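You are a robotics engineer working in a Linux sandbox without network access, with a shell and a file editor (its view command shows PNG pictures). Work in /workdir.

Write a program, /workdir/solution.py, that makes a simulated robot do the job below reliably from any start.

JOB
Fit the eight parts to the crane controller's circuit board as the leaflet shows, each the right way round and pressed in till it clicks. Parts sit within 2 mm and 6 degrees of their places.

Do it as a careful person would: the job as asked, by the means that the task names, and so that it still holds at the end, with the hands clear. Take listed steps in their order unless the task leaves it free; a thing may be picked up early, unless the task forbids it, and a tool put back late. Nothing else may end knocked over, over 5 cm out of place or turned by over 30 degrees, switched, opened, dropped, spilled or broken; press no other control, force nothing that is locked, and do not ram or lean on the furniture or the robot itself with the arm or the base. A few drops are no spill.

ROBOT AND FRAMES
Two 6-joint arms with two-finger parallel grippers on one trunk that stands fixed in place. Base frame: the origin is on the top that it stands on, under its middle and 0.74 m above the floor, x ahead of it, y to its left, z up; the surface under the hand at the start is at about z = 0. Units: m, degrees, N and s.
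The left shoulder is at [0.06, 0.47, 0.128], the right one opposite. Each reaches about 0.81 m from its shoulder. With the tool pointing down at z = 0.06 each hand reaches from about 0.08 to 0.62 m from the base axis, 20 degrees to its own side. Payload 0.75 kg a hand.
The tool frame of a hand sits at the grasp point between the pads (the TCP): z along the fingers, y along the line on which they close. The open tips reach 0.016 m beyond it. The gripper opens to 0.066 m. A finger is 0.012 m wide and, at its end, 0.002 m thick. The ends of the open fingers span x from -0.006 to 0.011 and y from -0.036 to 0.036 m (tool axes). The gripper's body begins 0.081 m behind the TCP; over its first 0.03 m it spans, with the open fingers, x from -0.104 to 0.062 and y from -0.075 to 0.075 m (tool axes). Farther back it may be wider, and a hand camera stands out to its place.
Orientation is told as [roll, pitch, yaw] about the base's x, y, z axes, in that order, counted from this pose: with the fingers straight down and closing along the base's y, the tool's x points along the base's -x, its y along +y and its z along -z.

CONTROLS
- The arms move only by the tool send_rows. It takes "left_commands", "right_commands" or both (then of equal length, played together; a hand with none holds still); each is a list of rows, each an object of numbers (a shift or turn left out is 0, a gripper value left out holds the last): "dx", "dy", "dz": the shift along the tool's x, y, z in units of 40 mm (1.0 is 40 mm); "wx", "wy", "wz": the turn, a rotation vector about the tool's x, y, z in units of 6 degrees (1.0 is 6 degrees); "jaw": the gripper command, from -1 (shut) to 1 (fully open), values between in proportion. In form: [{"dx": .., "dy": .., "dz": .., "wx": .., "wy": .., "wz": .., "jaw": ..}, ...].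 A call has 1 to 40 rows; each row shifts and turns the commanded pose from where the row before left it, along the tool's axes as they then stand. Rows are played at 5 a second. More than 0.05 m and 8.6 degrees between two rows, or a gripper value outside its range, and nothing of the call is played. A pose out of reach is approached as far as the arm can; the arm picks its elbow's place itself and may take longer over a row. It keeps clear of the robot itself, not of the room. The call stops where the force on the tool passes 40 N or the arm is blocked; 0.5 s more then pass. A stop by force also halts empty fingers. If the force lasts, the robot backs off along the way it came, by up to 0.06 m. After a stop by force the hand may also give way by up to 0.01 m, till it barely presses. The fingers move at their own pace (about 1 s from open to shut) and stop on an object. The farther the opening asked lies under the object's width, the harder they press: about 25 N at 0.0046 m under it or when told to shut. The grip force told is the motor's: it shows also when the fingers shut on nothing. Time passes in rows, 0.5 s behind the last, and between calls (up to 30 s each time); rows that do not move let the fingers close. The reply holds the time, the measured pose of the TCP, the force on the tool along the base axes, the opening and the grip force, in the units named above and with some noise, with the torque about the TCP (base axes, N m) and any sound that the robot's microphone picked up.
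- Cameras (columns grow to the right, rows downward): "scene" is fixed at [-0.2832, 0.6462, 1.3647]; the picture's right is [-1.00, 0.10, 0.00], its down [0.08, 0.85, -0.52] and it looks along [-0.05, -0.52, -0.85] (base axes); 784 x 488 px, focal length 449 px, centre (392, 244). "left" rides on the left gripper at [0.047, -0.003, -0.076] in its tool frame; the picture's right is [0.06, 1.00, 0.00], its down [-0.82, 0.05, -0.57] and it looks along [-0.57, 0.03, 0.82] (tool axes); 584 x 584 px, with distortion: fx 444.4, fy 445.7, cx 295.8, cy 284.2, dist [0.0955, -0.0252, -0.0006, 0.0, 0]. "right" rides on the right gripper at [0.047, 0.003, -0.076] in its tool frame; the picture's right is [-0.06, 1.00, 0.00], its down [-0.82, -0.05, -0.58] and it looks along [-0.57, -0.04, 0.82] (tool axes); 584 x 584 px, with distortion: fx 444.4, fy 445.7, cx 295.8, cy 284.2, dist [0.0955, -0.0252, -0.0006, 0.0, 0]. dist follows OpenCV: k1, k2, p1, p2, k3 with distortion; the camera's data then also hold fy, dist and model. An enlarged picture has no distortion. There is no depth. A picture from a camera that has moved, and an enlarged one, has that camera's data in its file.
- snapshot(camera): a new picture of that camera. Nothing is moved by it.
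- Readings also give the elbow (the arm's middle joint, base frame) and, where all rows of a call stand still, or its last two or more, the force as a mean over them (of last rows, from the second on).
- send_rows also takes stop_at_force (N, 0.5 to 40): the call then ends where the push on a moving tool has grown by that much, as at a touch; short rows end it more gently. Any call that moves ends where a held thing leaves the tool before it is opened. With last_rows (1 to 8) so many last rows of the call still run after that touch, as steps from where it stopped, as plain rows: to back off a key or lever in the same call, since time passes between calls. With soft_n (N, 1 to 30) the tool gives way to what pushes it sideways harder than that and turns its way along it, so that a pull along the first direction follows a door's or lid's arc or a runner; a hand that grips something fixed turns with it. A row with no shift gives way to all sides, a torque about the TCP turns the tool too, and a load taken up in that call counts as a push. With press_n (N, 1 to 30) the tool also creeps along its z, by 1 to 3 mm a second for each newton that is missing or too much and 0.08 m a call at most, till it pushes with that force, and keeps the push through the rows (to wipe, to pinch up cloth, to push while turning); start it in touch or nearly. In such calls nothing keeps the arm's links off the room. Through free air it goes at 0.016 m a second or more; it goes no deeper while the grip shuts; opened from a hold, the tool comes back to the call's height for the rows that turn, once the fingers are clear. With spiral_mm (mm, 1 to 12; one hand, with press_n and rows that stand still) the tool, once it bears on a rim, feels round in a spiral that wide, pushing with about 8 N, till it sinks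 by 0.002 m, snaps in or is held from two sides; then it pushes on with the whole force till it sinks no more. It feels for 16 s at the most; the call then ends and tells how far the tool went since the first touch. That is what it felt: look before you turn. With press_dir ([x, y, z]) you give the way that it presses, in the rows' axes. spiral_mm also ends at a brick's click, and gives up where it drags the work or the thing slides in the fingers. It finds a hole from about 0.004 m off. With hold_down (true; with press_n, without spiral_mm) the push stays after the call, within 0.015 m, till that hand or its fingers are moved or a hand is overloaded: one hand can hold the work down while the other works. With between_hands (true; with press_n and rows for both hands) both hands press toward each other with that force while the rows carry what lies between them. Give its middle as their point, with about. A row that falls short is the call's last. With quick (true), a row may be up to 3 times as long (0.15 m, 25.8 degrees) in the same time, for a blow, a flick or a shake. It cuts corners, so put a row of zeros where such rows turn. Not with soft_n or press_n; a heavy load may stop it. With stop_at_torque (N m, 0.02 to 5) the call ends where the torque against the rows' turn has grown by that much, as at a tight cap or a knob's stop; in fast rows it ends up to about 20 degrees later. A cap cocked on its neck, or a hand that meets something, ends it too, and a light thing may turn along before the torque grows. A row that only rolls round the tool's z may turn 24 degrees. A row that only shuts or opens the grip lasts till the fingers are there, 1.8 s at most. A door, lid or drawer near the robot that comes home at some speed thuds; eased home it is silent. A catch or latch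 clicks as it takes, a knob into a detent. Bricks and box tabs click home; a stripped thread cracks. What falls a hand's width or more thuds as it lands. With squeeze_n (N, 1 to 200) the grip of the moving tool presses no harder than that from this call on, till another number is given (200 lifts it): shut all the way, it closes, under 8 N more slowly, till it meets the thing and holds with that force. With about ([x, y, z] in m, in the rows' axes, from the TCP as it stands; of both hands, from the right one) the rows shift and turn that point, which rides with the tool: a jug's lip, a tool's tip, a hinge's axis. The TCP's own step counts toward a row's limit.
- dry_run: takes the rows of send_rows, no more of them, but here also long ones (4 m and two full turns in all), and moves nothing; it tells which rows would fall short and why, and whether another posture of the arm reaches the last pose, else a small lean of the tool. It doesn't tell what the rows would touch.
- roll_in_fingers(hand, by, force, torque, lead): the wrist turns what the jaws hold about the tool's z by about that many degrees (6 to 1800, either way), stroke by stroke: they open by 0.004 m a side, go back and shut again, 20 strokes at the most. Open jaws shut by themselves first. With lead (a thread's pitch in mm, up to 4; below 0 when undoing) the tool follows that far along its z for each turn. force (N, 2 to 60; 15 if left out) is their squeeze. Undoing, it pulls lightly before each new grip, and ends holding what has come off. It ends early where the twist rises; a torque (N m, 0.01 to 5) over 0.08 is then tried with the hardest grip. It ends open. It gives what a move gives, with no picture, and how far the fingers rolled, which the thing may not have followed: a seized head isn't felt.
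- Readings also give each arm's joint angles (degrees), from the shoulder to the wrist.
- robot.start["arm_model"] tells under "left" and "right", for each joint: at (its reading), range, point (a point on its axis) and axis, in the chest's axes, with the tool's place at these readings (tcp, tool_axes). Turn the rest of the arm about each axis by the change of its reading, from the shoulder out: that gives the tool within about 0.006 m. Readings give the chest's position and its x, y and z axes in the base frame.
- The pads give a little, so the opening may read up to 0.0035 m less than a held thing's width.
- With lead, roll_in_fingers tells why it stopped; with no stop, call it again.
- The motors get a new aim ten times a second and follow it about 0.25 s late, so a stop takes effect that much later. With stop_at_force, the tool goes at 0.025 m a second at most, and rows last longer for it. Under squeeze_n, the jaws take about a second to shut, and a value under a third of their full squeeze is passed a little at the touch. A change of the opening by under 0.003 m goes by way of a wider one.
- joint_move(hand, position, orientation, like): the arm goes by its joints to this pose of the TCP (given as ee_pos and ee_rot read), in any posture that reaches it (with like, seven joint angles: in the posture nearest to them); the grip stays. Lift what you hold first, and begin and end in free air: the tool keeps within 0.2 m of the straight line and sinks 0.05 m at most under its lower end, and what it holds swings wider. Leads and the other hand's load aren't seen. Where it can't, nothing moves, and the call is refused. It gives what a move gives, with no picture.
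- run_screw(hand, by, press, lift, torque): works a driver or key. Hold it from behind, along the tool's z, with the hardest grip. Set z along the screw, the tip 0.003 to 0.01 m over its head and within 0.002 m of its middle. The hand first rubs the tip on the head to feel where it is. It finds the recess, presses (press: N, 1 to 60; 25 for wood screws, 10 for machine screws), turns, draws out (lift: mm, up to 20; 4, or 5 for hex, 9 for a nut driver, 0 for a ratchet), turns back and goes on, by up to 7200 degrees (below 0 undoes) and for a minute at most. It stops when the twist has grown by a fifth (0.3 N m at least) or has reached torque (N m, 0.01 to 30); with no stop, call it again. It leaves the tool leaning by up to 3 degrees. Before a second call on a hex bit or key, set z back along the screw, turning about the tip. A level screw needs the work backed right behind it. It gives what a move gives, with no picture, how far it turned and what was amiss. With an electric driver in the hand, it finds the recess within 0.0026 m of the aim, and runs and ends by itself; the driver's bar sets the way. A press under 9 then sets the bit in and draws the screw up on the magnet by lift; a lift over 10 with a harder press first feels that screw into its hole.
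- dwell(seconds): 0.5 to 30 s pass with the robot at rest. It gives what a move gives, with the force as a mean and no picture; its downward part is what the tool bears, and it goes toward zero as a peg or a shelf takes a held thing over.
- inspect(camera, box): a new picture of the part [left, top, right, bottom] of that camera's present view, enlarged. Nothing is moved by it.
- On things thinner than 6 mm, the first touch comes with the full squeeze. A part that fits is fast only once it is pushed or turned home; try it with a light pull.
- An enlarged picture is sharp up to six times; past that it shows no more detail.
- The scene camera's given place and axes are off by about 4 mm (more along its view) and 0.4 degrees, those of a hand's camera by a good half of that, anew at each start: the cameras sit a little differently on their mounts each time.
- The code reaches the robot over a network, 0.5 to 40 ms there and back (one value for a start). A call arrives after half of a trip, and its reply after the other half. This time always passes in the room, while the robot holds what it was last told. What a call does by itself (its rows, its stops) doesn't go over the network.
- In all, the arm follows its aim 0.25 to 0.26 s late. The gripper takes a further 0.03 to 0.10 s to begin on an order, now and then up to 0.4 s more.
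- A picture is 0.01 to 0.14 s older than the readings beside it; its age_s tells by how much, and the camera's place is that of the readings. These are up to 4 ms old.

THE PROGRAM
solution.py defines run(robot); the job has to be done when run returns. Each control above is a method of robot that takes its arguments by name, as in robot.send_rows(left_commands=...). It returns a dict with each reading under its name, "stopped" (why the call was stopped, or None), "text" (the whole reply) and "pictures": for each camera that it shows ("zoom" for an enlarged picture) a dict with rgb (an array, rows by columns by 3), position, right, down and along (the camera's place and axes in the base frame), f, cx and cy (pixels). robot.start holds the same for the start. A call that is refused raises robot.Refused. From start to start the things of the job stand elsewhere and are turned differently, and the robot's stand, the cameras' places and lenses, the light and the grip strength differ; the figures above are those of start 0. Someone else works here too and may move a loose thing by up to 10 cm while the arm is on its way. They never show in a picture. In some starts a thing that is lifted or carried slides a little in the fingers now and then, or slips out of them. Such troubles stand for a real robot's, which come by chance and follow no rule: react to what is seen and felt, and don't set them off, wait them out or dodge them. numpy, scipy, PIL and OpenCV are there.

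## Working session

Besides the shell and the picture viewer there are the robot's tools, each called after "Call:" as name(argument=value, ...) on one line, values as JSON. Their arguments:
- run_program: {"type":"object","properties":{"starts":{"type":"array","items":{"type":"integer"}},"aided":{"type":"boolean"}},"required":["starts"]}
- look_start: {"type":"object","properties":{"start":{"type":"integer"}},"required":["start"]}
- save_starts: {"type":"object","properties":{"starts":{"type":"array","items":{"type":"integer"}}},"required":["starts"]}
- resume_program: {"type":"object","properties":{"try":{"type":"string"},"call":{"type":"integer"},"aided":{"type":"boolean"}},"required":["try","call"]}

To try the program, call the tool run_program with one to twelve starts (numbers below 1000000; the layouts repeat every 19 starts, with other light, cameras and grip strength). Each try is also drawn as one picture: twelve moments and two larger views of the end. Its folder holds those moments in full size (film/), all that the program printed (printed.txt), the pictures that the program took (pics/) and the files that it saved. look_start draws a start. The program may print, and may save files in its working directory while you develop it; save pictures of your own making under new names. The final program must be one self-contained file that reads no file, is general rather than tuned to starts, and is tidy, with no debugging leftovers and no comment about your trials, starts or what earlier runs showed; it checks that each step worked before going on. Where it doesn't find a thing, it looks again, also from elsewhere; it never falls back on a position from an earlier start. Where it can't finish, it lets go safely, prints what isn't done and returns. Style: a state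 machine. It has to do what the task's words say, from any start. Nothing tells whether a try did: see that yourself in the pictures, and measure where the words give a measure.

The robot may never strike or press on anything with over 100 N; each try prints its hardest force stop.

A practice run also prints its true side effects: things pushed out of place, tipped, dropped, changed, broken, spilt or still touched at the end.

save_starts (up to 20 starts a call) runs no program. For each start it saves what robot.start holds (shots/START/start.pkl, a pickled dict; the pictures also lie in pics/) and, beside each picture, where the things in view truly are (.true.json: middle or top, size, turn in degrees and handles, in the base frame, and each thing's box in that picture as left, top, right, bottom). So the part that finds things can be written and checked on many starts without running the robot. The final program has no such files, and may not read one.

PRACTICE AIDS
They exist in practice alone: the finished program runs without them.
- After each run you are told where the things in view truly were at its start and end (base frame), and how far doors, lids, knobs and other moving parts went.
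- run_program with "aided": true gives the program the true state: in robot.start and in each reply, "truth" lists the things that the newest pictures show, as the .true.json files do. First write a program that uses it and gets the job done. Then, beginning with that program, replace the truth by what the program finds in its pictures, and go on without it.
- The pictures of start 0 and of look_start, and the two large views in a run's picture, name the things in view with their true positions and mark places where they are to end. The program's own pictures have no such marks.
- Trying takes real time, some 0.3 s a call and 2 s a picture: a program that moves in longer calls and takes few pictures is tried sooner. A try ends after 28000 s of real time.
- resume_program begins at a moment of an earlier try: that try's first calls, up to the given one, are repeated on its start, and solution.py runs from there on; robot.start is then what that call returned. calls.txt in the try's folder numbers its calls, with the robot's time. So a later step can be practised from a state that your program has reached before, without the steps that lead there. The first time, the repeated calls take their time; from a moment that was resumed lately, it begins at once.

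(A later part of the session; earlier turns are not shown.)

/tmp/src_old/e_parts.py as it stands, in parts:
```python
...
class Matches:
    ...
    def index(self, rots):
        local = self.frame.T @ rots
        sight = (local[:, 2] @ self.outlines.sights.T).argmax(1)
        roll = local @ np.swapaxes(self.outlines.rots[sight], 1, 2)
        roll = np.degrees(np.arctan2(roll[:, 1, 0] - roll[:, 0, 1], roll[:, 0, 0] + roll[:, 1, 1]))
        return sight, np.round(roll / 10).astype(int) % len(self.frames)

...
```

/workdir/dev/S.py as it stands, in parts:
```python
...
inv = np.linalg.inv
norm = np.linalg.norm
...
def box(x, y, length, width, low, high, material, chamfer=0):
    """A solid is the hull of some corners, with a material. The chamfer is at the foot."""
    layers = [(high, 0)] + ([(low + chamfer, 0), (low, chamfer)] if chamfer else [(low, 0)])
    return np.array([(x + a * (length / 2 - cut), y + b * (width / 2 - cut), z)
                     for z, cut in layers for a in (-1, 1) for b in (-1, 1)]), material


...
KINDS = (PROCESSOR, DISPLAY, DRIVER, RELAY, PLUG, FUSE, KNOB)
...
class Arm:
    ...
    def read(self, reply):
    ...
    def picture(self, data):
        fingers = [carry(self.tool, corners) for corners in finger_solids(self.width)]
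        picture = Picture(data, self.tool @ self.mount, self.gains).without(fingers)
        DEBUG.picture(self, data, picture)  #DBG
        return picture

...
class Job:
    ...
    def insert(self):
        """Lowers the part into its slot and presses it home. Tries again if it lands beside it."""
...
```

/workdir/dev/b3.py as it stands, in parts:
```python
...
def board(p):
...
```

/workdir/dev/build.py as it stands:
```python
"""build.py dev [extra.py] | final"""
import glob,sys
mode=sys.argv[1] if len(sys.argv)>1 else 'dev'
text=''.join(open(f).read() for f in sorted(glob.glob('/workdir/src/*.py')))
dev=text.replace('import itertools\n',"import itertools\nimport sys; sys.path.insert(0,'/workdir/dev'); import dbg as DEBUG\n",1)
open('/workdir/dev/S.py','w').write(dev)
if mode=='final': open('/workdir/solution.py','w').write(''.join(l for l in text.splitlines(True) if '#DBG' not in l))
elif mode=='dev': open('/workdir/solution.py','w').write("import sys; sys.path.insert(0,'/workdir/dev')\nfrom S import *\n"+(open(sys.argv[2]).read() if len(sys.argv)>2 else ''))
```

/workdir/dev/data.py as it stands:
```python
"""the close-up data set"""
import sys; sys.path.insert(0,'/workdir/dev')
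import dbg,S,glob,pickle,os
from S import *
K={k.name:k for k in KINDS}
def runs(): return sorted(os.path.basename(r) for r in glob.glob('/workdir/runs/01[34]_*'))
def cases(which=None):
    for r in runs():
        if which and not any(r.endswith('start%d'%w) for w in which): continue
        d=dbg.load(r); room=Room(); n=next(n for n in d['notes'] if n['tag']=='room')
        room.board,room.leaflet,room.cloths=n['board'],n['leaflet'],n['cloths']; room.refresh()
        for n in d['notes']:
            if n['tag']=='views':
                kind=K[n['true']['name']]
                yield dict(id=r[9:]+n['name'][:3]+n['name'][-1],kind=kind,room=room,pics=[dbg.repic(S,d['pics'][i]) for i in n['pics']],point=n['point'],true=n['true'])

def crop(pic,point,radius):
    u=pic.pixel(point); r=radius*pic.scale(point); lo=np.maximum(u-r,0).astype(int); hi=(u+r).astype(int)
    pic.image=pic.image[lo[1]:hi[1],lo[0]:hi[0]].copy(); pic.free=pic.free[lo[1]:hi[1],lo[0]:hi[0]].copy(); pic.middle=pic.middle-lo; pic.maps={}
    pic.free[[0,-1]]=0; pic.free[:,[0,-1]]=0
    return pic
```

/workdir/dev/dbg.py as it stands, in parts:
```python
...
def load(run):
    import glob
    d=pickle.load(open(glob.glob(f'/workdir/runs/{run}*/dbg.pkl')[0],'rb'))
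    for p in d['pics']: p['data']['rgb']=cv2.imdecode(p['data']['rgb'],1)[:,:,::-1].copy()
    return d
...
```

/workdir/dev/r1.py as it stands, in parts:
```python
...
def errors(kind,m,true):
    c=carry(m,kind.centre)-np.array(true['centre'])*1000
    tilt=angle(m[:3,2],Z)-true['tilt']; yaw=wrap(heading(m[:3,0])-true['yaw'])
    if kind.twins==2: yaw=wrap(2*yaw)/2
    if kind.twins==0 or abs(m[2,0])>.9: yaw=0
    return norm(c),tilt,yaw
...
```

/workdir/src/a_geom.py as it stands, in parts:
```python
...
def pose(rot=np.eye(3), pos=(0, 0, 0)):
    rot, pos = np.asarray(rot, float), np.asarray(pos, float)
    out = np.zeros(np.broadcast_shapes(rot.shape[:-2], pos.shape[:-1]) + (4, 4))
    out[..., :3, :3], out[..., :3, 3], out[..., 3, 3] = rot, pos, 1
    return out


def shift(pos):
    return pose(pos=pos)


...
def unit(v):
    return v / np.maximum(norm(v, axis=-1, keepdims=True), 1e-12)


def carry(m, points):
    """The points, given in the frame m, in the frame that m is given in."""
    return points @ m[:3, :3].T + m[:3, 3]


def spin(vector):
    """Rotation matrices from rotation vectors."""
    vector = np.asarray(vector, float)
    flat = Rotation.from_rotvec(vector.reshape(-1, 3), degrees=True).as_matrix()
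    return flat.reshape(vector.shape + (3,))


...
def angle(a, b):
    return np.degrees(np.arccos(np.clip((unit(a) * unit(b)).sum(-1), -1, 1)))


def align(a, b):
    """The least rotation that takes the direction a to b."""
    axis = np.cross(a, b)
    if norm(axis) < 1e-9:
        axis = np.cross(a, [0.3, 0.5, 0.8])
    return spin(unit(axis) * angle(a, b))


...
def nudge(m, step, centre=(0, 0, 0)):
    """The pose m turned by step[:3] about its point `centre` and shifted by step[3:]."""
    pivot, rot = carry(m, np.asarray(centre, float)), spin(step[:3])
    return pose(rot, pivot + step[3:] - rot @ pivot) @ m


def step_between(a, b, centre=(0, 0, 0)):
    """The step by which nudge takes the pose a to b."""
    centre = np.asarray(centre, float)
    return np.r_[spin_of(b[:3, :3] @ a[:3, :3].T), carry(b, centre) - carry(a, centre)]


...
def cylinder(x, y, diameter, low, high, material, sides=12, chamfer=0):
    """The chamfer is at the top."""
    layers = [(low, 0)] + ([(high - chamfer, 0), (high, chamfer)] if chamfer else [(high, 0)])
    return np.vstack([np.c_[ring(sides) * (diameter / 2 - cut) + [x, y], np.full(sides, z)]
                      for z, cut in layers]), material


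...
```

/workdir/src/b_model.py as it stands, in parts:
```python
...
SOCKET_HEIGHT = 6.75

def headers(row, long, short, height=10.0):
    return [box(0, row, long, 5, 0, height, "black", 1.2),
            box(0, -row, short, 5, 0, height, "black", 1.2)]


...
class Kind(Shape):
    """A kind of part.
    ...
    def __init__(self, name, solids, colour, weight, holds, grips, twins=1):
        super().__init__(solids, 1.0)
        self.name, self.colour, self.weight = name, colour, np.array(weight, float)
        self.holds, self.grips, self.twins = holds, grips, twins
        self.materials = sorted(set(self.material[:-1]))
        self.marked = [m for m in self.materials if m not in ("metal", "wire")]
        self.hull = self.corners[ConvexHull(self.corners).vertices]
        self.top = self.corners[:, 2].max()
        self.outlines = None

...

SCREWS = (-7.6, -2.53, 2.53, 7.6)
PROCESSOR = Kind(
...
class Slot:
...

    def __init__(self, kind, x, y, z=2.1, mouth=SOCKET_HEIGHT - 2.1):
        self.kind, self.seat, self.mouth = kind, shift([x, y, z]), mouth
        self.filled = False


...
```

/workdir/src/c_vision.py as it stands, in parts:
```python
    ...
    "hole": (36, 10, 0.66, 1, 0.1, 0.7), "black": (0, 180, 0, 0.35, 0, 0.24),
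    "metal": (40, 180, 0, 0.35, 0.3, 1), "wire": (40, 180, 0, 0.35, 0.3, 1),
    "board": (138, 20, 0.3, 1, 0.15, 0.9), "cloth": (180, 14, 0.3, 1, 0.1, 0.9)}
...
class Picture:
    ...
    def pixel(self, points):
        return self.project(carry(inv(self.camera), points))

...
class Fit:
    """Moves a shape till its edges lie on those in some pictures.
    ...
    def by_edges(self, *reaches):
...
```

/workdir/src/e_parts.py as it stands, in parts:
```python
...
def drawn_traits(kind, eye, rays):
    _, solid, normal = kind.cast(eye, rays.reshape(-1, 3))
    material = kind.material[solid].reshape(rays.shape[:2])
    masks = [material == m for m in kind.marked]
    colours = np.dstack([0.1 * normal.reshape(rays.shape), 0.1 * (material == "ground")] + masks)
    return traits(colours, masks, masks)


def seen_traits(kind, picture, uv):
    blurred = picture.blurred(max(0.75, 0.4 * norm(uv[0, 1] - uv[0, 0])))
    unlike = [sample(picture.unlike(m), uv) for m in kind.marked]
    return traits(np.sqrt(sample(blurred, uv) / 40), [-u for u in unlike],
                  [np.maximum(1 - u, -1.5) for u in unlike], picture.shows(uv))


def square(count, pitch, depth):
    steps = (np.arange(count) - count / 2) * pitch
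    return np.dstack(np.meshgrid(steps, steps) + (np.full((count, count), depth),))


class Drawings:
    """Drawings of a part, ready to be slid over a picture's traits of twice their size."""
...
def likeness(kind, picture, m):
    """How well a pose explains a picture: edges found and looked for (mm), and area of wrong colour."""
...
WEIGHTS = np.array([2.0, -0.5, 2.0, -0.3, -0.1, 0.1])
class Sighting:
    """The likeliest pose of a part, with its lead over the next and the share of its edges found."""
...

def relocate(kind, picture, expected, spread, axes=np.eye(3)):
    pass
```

```bash
cd /workdir; python - <<'E'
s=open('src/b_model.py').read()
a=s.index('SCREWS ='); b=s.index('KINDS =')
s=s[:a]+'''SCREWS = (-7.7, -2.57, 2.57, 7.7)
PROCESSOR = Kind(
    "processor module",
    headers(10.5, 40, 26) + [
        box(0, 0, 52, 26, 11, 12.6, "blue"), box(6.1, 0, 19.7, 15.8, 12.6, 15.8, "metal"),
        box(-11, 0, 5.8, 5.8, 12.6, 13.4, "black"), box(-22.5, 0, 7, 8, 12.6, 15.5, "metal")],
    "blue", (0, 0.5, 9.5),
    holds=[(1, 26, u, 7.5) for u in (-7, 0, 7)] + [(0, 52, u, 11.8) for u in (-5, 0, 5)],
    grips=[(1, 26, 8.5)])
DISPLAY = Kind(
    "display module",
    headers(10.5, 26, 16) + [
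        box(0, 0, 34, 26, 11, 12.6, "black"), box(0, 0, 31, 16, 12.6, 20, "white"),
        box(0, 0, 29.8, 13.8, 20, 20.15, "black")],
    "black", (0, 0.3, 12.5),
    holds=[(1, 26, 0, 8), (0, 34, 0, 11.8)],
    grips=[(1, 16, 14.3), (0, 31, 14.3)])
DRIVER = Kind(
    "motor driver",
    headers(8.5, 20, 10) + [box(0, 0, 22, 22, 11, 12.6, "red"), box(0, 0, 13.9, 13.9, 12.6, 15.4, "metal")]
    + [box(3.2 * k, 0, 1.2, 14, 15.4, 24, "metal") for k in range(-2, 3)],
    "red", (0, 0.5, 13),
    holds=[(1, 22, 0, 9.5), (0, 22, 0, 11.8)],
    grips=[(1, 14, 15.5), (0, 14, 15.5)])
RELAY = Kind(
    "relay",
    headers(7.1, 14, 8, 8.1) + [box(0, 0, 17, 21, 8.1, 27.1, "orange")],
    "orange", (0, 0, 16.5),
    holds=[(1, 21, 0, 17), (0, 17, 0, 17)],
    grips=[(1, 21, 14.5), (0, 17, 14.5)])
PLUG = Kind(
    "terminal plug",
    [box(0, 0, 9, 20.1, 0, 8.1, "green", 1), box(5.7, 0, 2.4, 5.1, 0.9, 8.1, "green"),
     box(0, 0, 16, 22, 8.1, 22, "green")]
    + [cylinder(-2, y, 3.6, 22, 22.6, "metal", 8) for y in SCREWS]
    + [box(8.1, y, 0.2, 3.3, 12.1, 16.4, "black") for y in SCREWS],
    "green", (0, 0, 12.5),
    holds=[(1, 22, 0, 14), (0, 16, 0, 14)],
    grips=[(1, 22, 12.0), (0, 16, 12.0)])
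FUSE = Kind(
    "cartridge fuse",
    [box(0, 0, 12, 15, 0, 20.4, "rose", 1), box(0, 0, 13, 16, 20.4, 22.1, "white"),
     box(0, 0, 2, 10.1, 22.1, 22.4, "metal")],
    "rose", (0, 0, 11.3),
    holds=[(1, 15, 0, 11), (0, 12, 0, 11)],
    grips=[(1, 15, 12.0), (0, 12, 12.0)], twins=2)
KNOB = Kind(
    "speed knob",
    [cylinder(0, 0, 19.6, 0, 14.6, "yellow", 24), cylinder(0, 0, 14.8, 14.6, 15, "black", 16),
     cylinder(0, 0, 6.4, -0.05, 0, "hole")],
    "yellow", (0, 0, 7.6),
    holds=[(1, 20, 0, 7.5)],
    grips=[(1, 20, 5.0)], twins=0)
'''+s[b:]
s=s.replace("def headers(row, long, short, height=10.0)","def headers(row, long, short, height=11.0)").replace('("metal", "wire")','("metal", "white")')
s=s.replace("z=2.1, mouth=SOCKET_HEIGHT - 2.1","z=0.4, mouth=SOCKET_HEIGHT - 0.4")
open('src/b_model.py','w').write(s)
s=open('src/c_vision.py').read()
s=s.replace('"wire": (40','"white": (40')
open('src/c_vision.py','w').write(s)
s=open('src/e_parts.py').read()
s=s[:s.index('def relocate')]+'''def relocate(kind, picture, expected, spread, axes=np.eye(3)):
    """Finds a part that lies about as expected, give or take `spread` about these axes."""
    eye, centre, cells = picture.camera[:3, 3], carry(expected, kind.centre), 44
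    far, cell = norm(centre - eye), 2.2 * kind.radius / cells
    frame = align(picture.camera[:3, 2], centre - eye) @ picture.camera[:3, :3]
    turns = [np.zeros(3)] + [way * axes[:, k] for k in range(3)
                             for turn in np.arange(8, 2 * spread[k], 8) for way in (-turn, turn)]
    poses = [nudge(expected, np.r_[turn, 0, 0, 0], kind.centre) for turn in turns]
    rays = square(2 * cells, cell / 2, far) @ frame.T
    drawings = Drawings(np.array([drawn_traits(kind, carry(inv(m), eye), rays @ m[:3, :3]) for m in poses]))
    merits = drawings.merits(seen_traits(kind, picture, picture.pixel(eye + square(4 * cells, cell / 2, far) @ frame.T)))
    doubt = axes @ np.diag(np.square(spread[3:], dtype=float)) @ axes.T
    weights = inv(frame[:, :2].T @ doubt @ frame[:, :2] + np.eye(2))
    moves = square(cells + 2, cell, 0)[1:, 1:, :2]
    merits -= 0.02 * np.ptp(merits) * ((moves @ weights) * moves).sum(-1)
    tried = []
    for m, merit in zip(poses, merits):
        peaks = merit == cv2.dilate(merit, np.ones((5, 5)))
        tried += [(value, shift(doubt @ frame[:, :2] @ weights @ move) @ m)
                  for value, move in zip(merit[peaks], moves[peaks])]
    found = []
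    for start in [expected] + [m for _, m in sorted(tried, key=lambda t: -t[0])[:3]]:
        fit = Fit(kind, [picture], expected, spread, axes)
        fit.pose = start
        fit.by_edges(2.2, 1.5, 1.0, 0.6, 0.5)
        signs, off = likeness(kind, picture, fit.pose), step_between(expected, fit.pose, kind.centre)
        found.append(Sighting(kind, fit.pose, signs @ WEIGHTS - 2 * off @ fit.prior @ off, 0, signs[0] / max(signs[1], 30)))
    return max(found, key=lambda sighting: sighting.merit)
'''
open('src/e_parts.py','w').write(s)
s=open('dev/r1.py').read()
s=s.replace("e[0]<8","e[0]<12")
open('dev/r1.py','w').write(s)
E
cat > dev/r2.py <<'E'
"""per-view fits from the recognised poses -> /tmp/views.pkl"""
import sys; sys.path.insert(0,'/workdir/dev')
from data import *
from r1 import errors
R={o['id']:o for k in (0,1) for o in pickle.load(open('/tmp/r1_%d.pkl'%k,'rb'))}
out={}
for c in cases():
    kind=c['kind']
    if c['id'] not in R: continue
    m=R[c['id']]['pose']; e=errors(kind,m,c['true'])
    if abs(e[2])>170: m=m@pose(spin(180*Z)); e=errors(kind,m,c['true'])
    if e[0]>12 or abs(e[1])>8: continue
    res=[]
    for k,p in enumerate(c['pics']):
        s=relocate(kind,p,m,(2,2,3,5,5,5)); res.append((s.pose,s.quality,s.merit))
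    out[c['id']]=res
pickle.dump(out,open('/tmp/views.pkl','wb'))
E
cat > dev/rr.sh <<'E'
#!/bin/bash
# rr.sh nviews filter settings...
cd /workdir; python dev/build.py lib
(timeout 560 python dev/r1.py 0 2 "$@" > /tmp/a0.txt 2>&1 & timeout 560 python dev/r1.py 1 2 "$@" > /tmp/a1.txt 2>&1; wait); cat /tmp/a0.txt /tmp/a1.txt > /tmp/a.txt; grep -c ok /tmp/a.txt; grep -v ok /tmp/a.txt
grep ok /tmp/a.txt | awk '{for(i=1;i<=NF;i++) if($i=="lead" && $(i+1)<15 || $i=="q" && $(i+1)<.5) {print; break}}'
E
chmod +x dev/rr.sh; dev/rr.sh 2
```

```text
148
23terg BAD tilt 0 err [ 47.7 175.7   5.9] merit -82 lead 13 q 0.11 [] 3.1s
33terg BAD tilt 0 err [76.5  0.1 39. ] merit 335 lead 196 q 0.82 [] 3.5s
20dise BAD tilt 0 err [64.2 68.7 52.1] merit -50 lead 41 q 0.34 [] 3.0s
28care BAD tilt 89 err [37.  -0.4  0. ] merit 83 lead 34 q 0.44 [] 2.8s
29rely ok  tilt 0 err [5.2 0.1 0.9] merit 161 lead 5 q 0.66 [1, 5] 3.8s
33rely ok  tilt 0 err [ 7.5  0.4 -0.2] merit 238 lead 1 q 0.80 [1, 5, 9] 3.3s
22dise ok  tilt 6 err [ 3.4 -0.3  0.2] merit 521 lead 5 q 0.82 [0, 6, 8] 3.3s
36dise ok  tilt 5 err [ 2.7  0.5 -0.1] merit 495 lead 12 q 0.79 [1, 5, 8] 1.9s
```

```bash
cd /workdir; time timeout 500 python dev/r2.py; python - <<'E'
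import sys; sys.path.insert(0,'/workdir/dev')
from data import *
V=pickle.load(open('/tmp/views.pkl','rb')); last=None; E={}
for c in cases():
    if c['id'] not in V: continue
    e=np.array([carry(m,c['kind'].centre)-np.array(c['true']['centre'])*1000 for m,_,_ in V[c['id']]])
    E.setdefault(c['id'][:2],[]).append(e)
    q=[v[1] for v in V[c['id']]]
    if min(q)<.5 or e.std(0).max()>2.2: print(c['id'],np.round(q,2),e.round(1).tolist())
for k,e in E.items():
    e=np.vstack(e); print(k,'mean',e.mean(0).round(1),'std',e.std(0).round(1))
E
```

```text
23rely [0.75 0.72 0.7 ] [[10.0, -2.1, -4.5], [5.2, -0.3, -3.8], [4.7, -1.7, -3.0]]
23motr [0.73 0.45 0.62] [[4.2, 1.0, -1.4], [5.0, -0.1, -1.7], [5.8, 0.1, -1.2]]
24rely [0.81 0.79 0.77] [[8.1, 6.8, -2.8], [9.8, 2.3, -2.6], [5.3, 1.3, -2.9]]
33dise [0.78 0.5  0.79] [[-6.9, 2.8, -0.6], [-5.8, 2.9, -5.7], [-6.1, 4.8, -1.5]]
19 mean [ 7.6  3.1 -1.9] std [1.  1.4 1. ]
20 mean [-2.4 -1.7 -1.6] std [1.3 1.3 1.4]
21 mean [-1.9  1.6 -1.4] std [2.7 2.  1.4]
22 mean [ 4.7  1.2 -1.5] std [1.5 1.4 1.1]
23 mean [ 5.7 -1.  -1.5] std [1.6 1.1 1.4]
24 mean [ 5.9  4.1 -1.6] std [1.5 1.2 1.3]
25 mean [-0.7  0.2 -1.5] std [2.2 1.4 1.3]
27 mean [-3.7  1.5 -1.5] std [2.  1.4 1.3]
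28 mean [ 6.3  3.  -1.5] std [1.8 1.2 1.1]
26 mean [-1.8 -0.5 -1.7] std [1.4 1.1 1.3]
29 mean [-0.1  0.7 -1.6] std [2.1 1.6 2.2]
30 mean [ 0.3  3.4 -1.6] std [2.6 2.1 1.1]
31 mean [-2.7 -1.4 -1.6] std [2.1 1.4 1.4]
32 mean [ 0.5 -2.  -1.7] std [2.  1.4 1.4]
33 mean [-6.4  1.8 -1.4] std [1.1 1.3 1.6]
34 mean [ 0.8  0.6 -1.4] std [1.5 1.2 1.4]
35 mean [-3.   1.2 -1.5] std [2.  1.4 1.3]
36 mean [ 2.5 -0.2 -1.5] std [1.3 1.2 1.3]
37 mean [-3.9 -1.7 -1.7] std [2.  1.4 1.2]
real	2m9.348s
user	2m13.957s
sys	0m0.282s
```

```bash
cd /workdir; python - <<'E'
import sys; sys.path.insert(0,'/workdir/dev')
from data import *
V=pickle.load(open('/tmp/views.pkl','rb')); R={o['id']:o for k in (0,1) for o in pickle.load(open('/tmp/r1_%d.pkl'%k,'rb'))}
rows=[]
for c in cases():
    if c['id'] not in V: continue
    T=np.array(c['true']['centre'])*1000; room=c['room']
    tb=np.array([round((room.board[0,3]-188)/50)*50+188, round((room.board[1,3]+35)/50)*50-35]); off=np.r_[room.board[:2,3]-tb,0]
    for k,(p,(m,_,_)) in enumerate(zip(c['pics'],V[c['id']])):
        e=carry(m,c['kind'].centre)-T-off; ray=unit(T-p.camera[:3,3]); side=unit(np.cross(ray,Z)); up=np.cross(side,ray)
        rows.append([KINDS.index(c['kind']),k,norm(T-p.camera[:3,3]),angle(ray,-Z),e@ray,e@side,e@up,e[2],(carry(R[c['id']]['pose'],c['kind'].centre)-T)[2],norm((T-room.board[:3,3])[:2]),norm(e[:2])])
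r=np.array(rows)
for k in range(7): s=r[:,0]==k; print(KINDS[k].name[:6],'along/side/up/z/z2',r[s,4:9].mean(0).round(2),r[s,4:9].std(0).round(2))
for a,b in((0,25),(25,40),(40,50),(50,70)): s=(r[:,3]>=a)&(r[:,3]<b); print('angle',a,s.sum(),r[s,4:9].mean(0).round(2))
for a,b in((0,130),(130,180),(180,240),(240,400)): s=(r[:,9]>=a)&(r[:,9]<b); print('dist',a,s.sum(),r[s,7].mean().round(2),r[s,7].std().round(2),r[s,10].mean().round(2))
E
```

```text
proces along/side/up/z/z2 [ 1.55 -0.11 -0.31 -1.46 -1.35] [0.83 1.08 0.9  0.6  0.49]
displa along/side/up/z/z2 [ 1.53 -0.1  -0.31 -1.3  -1.39] [1.15 1.25 1.32 0.84 0.72]
motor  along/side/up/z/z2 [ 1.51 -0.17 -0.43 -1.43 -1.25] [1.   1.16 0.99 0.5  0.4 ]
relay along/side/up/z/z2 [ 4.26 -0.14 -0.25 -3.3  -2.75] [1.24 1.27 1.02 0.97 0.69]
termin along/side/up/z/z2 [ 3.44  0.03 -0.07 -2.4  -2.01] [1.13 1.02 0.84 0.68 0.57]
cartri along/side/up/z/z2 [ 3.16 -0.11 -0.25 -2.36 -1.57] [0.92 0.95 0.83 0.53 0.48]
speed  along/side/up/z/z2 [-1.78 -0.15 -0.18  1.07  0.44] [1.04 1.28 0.83 0.52 0.51]
angle 0 69 [ 1.79 -0.   -0.45 -1.85 -1.55]
angle 25 127 [ 2.03 -0.11 -0.22 -1.81 -1.59]
angle 40 137 [ 1.54 -0.13 -0.21 -1.23 -1.13]
angle 50 111 [ 2.14 -0.19 -0.33 -1.51 -1.34]
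dist 0 69 -1.99 0.68 1.76
dist 130 123 -1.24 1.57 1.83
dist 180 114 -1.46 1.2 2.18
dist 240 138 -1.71 1.5 2.35
```

```bash
cd /workdir && ls -la . src dev runs && wc -l src/*.py && cat dev/build.py
```

```text
.:
total 40
drwxr-xr-x  9 agent agent 4096 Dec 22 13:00 .
drwxr-xr-x 22 root  root  4096 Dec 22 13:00 ..
drwxr-xr-x  3 agent agent 4096 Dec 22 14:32 dev
drwxr-xr-x  2 agent agent 4096 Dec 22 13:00 pics
drwxr-xr-x 40 agent agent 4096 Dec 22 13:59 runs
drwxr-xr-x 21 agent agent 4096 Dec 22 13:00 shots
-rw-r--r--  1 agent agent 2234 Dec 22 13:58 solution.py
drwxr-xr-x  2 agent agent 4096 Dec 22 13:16 src
drwxr-xr-x  3 agent agent 4096 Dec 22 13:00 start0
drwxr-xr-x  2 agent agent 4096 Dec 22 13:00 v

dev:
total 304
drwxr-xr-x 3 agent agent  4096 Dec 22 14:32 .
drwxr-xr-x 9 agent agent  4096 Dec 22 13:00 ..
-rw-r--r-- 1 agent agent 97694 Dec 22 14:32 S.py
drwxr-xr-x 2 agent agent  4096 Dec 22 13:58 __pycache__
-rw-r--r-- 1 agent agent   952 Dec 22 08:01 an1.py
-rw-r--r-- 1 agent agent   968 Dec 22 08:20 an2.py
-rw-r--r-- 1 agent agent  1098 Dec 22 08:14 b1.py
-rw-r--r-- 1 agent agent  1472 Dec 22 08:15 b2.py
-rw-r--r-- 1 agent agent  3691 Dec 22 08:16 b3.py
-rw-r--r-- 1 agent agent   453 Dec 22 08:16 b4.py
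-rw-r--r-- 1 agent agent  1301 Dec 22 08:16 ba.py
-rw-r--r-- 1 agent agent  5222 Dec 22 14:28 ba2.py
-rw-r--r-- 1 agent agent   647 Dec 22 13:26 build.py
-rw-r--r-- 1 agent agent   351 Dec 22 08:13 cam.py
-rw-r--r-- 1 agent agent  1158 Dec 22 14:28 data.py
-rw-r--r-- 1 agent agent  4278 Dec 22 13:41 dbg.py
-rw-r--r-- 1 agent agent  5297 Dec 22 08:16 eng.py
-rw-r--r-- 1 agent agent   797 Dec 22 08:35 f1.py
-rw-r--r-- 1 agent agent  2885 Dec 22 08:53 f2.py
-rw-r--r-- 1 agent agent   753 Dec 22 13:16 fake.py
-rw-r--r-- 1 agent agent  6872 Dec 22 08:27 fit.py
-rw-r--r-- 1 agent agent  1310 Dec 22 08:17 k1.py
-rw-r--r-- 1 agent agent  2790 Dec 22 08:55 k2.py
-rw-r--r-- 1 agent agent  4414 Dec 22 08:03 kin.py
-rw-r--r-- 1 agent agent  1689 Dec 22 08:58 l1.py
-rw-r--r-- 1 agent agent   976 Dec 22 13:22 m1.py
-rw-r--r-- 1 agent agent  1050 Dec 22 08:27 p1.py
-rw-r--r-- 1 agent agent   798 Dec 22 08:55 p2.py
-rw-r--r-- 1 agent agent   325 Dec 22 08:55 p3.py
-rw-r--r-- 1 agent agent  2394 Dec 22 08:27 parts.py
-rw-r--r-- 1 agent agent  1662 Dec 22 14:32 r1.py
-rw-r--r-- 1 agent agent   672 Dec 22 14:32 r2.py
-rw-r--r-- 1 agent agent   928 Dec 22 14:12 r3.py
-rwxr-xr-x 1 agent agent   410 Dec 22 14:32 rr.sh
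-rw-r--r-- 1 agent agent  2002 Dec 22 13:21 s1.py
-rw-r--r-- 1 agent agent   844 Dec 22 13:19 s2.py
-rw-r--r-- 1 agent agent  1767 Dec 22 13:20 s3.py
-rw-r--r-- 1 agent agent  1034 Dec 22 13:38 show.py
-rw-r--r-- 1 agent agent   360 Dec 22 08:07 showlog.py
-rw-r--r-- 1 agent agent  1871 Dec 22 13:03 t1.py
-rw-r--r-- 1 agent agent  1096 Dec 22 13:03 t2.py
-rw-r--r-- 1 agent agent  2198 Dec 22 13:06 t3.py
-rw-r--r-- 1 agent agent  2129 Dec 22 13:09 t4.py
-rw-r--r-- 1 agent agent   787 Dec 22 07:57 tile.py
-rw-r--r-- 1 agent agent  2172 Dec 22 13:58 x_data.py
-rw-r--r-- 1 agent agent  1677 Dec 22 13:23 x_dip.py
-rw-r--r-- 1 agent agent   914 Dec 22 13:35 x_ins.py
-rw-r--r-- 1 agent agent   105 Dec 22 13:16 x_run.py

runs:
total 160
drwxr-xr-x 40 agent agent 4096 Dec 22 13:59 .
drwxr-xr-x  9 agent agent 4096 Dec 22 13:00 ..
drwxr-xr-x  2 agent agent 4096 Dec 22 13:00 002_start0
drwxr-xr-x  2 agent agent 4096 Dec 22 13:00 003_start0
drwxr-xr-x  2 agent agent 4096 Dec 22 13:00 004_start0
drwxr-xr-x  2 agent agent 4096 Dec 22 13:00 005_start0
drwxr-xr-x  2 agent agent 4096 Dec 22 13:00 005_start1
drwxr-xr-x  2 agent agent 4096 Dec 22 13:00 005_start7
drwxr-xr-x  2 agent agent 4096 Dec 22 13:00 006_start1
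drwxr-xr-x  2 agent agent 4096 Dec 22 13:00 007_start1
drwxr-xr-x  4 agent agent 4096 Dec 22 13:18 008_start14
drwxr-xr-x  4 agent agent 4096 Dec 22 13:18 008_start2
drwxr-xr-x  4 agent agent 4096 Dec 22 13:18 008_start3
drwxr-xr-x  4 agent agent 4096 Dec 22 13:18 008_start5
drwxr-xr-x  4 agent agent 4096 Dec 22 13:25 009_start13
drwxr-xr-x  4 agent agent 4096 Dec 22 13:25 009_start4
drwxr-xr-x  4 agent agent 4096 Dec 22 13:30 010_start2
drwxr-xr-x  4 agent agent 4096 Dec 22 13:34 010_start4
drwxr-xr-x  4 agent agent 4096 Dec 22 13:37 011_start2
drwxr-xr-x  4 agent agent 4096 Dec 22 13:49 012_start13
drwxr-xr-x  4 agent agent 4096 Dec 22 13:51 012_start2
drwxr-xr-x  2 agent agent 4096 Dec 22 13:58 013_start19
drwxr-xr-x  2 agent agent 4096 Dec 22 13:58 013_start20
drwxr-xr-x  2 agent agent 4096 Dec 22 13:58 013_start21
drwxr-xr-x  2 agent agent 4096 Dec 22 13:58 013_start22
drwxr-xr-x  2 agent agent 4096 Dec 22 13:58 013_start23
drwxr-xr-x  2 agent agent 4096 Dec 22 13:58 013_start24
drwxr-xr-x  2 agent agent 4096 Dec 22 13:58 013_start25
drwxr-xr-x  2 agent agent 4096 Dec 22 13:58 013_start27
drwxr-xr-x  2 agent agent 4096 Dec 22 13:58 013_start28
drwxr-xr-x  2 agent agent 4096 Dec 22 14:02 014_start26
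drwxr-xr-x  2 agent agent 4096 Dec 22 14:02 014_start29
drwxr-xr-x  2 agent agent 4096 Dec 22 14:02 014_start30
drwxr-xr-x  2 agent agent 4096 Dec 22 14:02 014_start31
drwxr-xr-x  2 agent agent 4096 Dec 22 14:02 014_start32
drwxr-xr-x  2 agent agent 4096 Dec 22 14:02 014_start33
drwxr-xr-x  2 agent agent 4096 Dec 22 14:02 014_start34
drwxr-xr-x  2 agent agent 4096 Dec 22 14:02 014_start35
drwxr-xr-x  2 agent agent 4096 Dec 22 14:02 014_start36
drwxr-xr-x  2 agent agent 4096 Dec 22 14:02 014_start37

src:
total 116
drwxr-xr-x 2 agent agent  4096 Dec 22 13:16 .
drwxr-xr-x 9 agent agent  4096 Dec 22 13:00 ..
-rw-r--r-- 1 agent agent  5799 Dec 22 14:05 a_geom.py
-rw-r--r-- 1 agent agent  7006 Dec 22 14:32 b_model.py
-rw-r--r-- 1 agent agent 14458 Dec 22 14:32 c_vision.py
-rw-r--r-- 1 agent agent 14930 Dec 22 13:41 d_arm.py
-rw-r--r-- 1 agent agent 11063 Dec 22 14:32 e_parts.py
-rw-r--r-- 1 agent agent 11719 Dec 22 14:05 f_room.py
-rw-r--r-- 1 agent agent 13335 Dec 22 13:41 g_plan.py
-rw-r--r-- 1 agent agent 19317 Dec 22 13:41 h_job.py
  156 src/a_geom.py
  164 src/b_model.py
  291 src/c_vision.py
  300 src/d_arm.py
  212 src/e_parts.py
  228 src/f_room.py
  251 src/g_plan.py
  403 src/h_job.py
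 2005 total
"""build.py dev [extra.py] | final"""
import glob,sys
mode=sys.argv[1] if len(sys.argv)>1 else 'dev'
text=''.join(open(f).read() for f in sorted(glob.glob('/workdir/src/*.py')))
dev=text.replace('import itertools\n',"import itertools\nimport sys; sys.path.insert(0,'/workdir/dev'); import dbg as DEBUG\n",1)
open('/workdir/dev/S.py','w').write(dev)
if mode=='final': open('/workdir/solution.py','w').write(''.join(l for l in text.splitlines(True) if '#DBG' not in l))
elif mode=='dev': open('/workdir/solution.py','w').write("import sys; sys.path.insert(0,'/workdir/dev')\nfrom S import *\n"+(open(sys.argv[2]).read() if len(sys.argv)>2 else ''))
```

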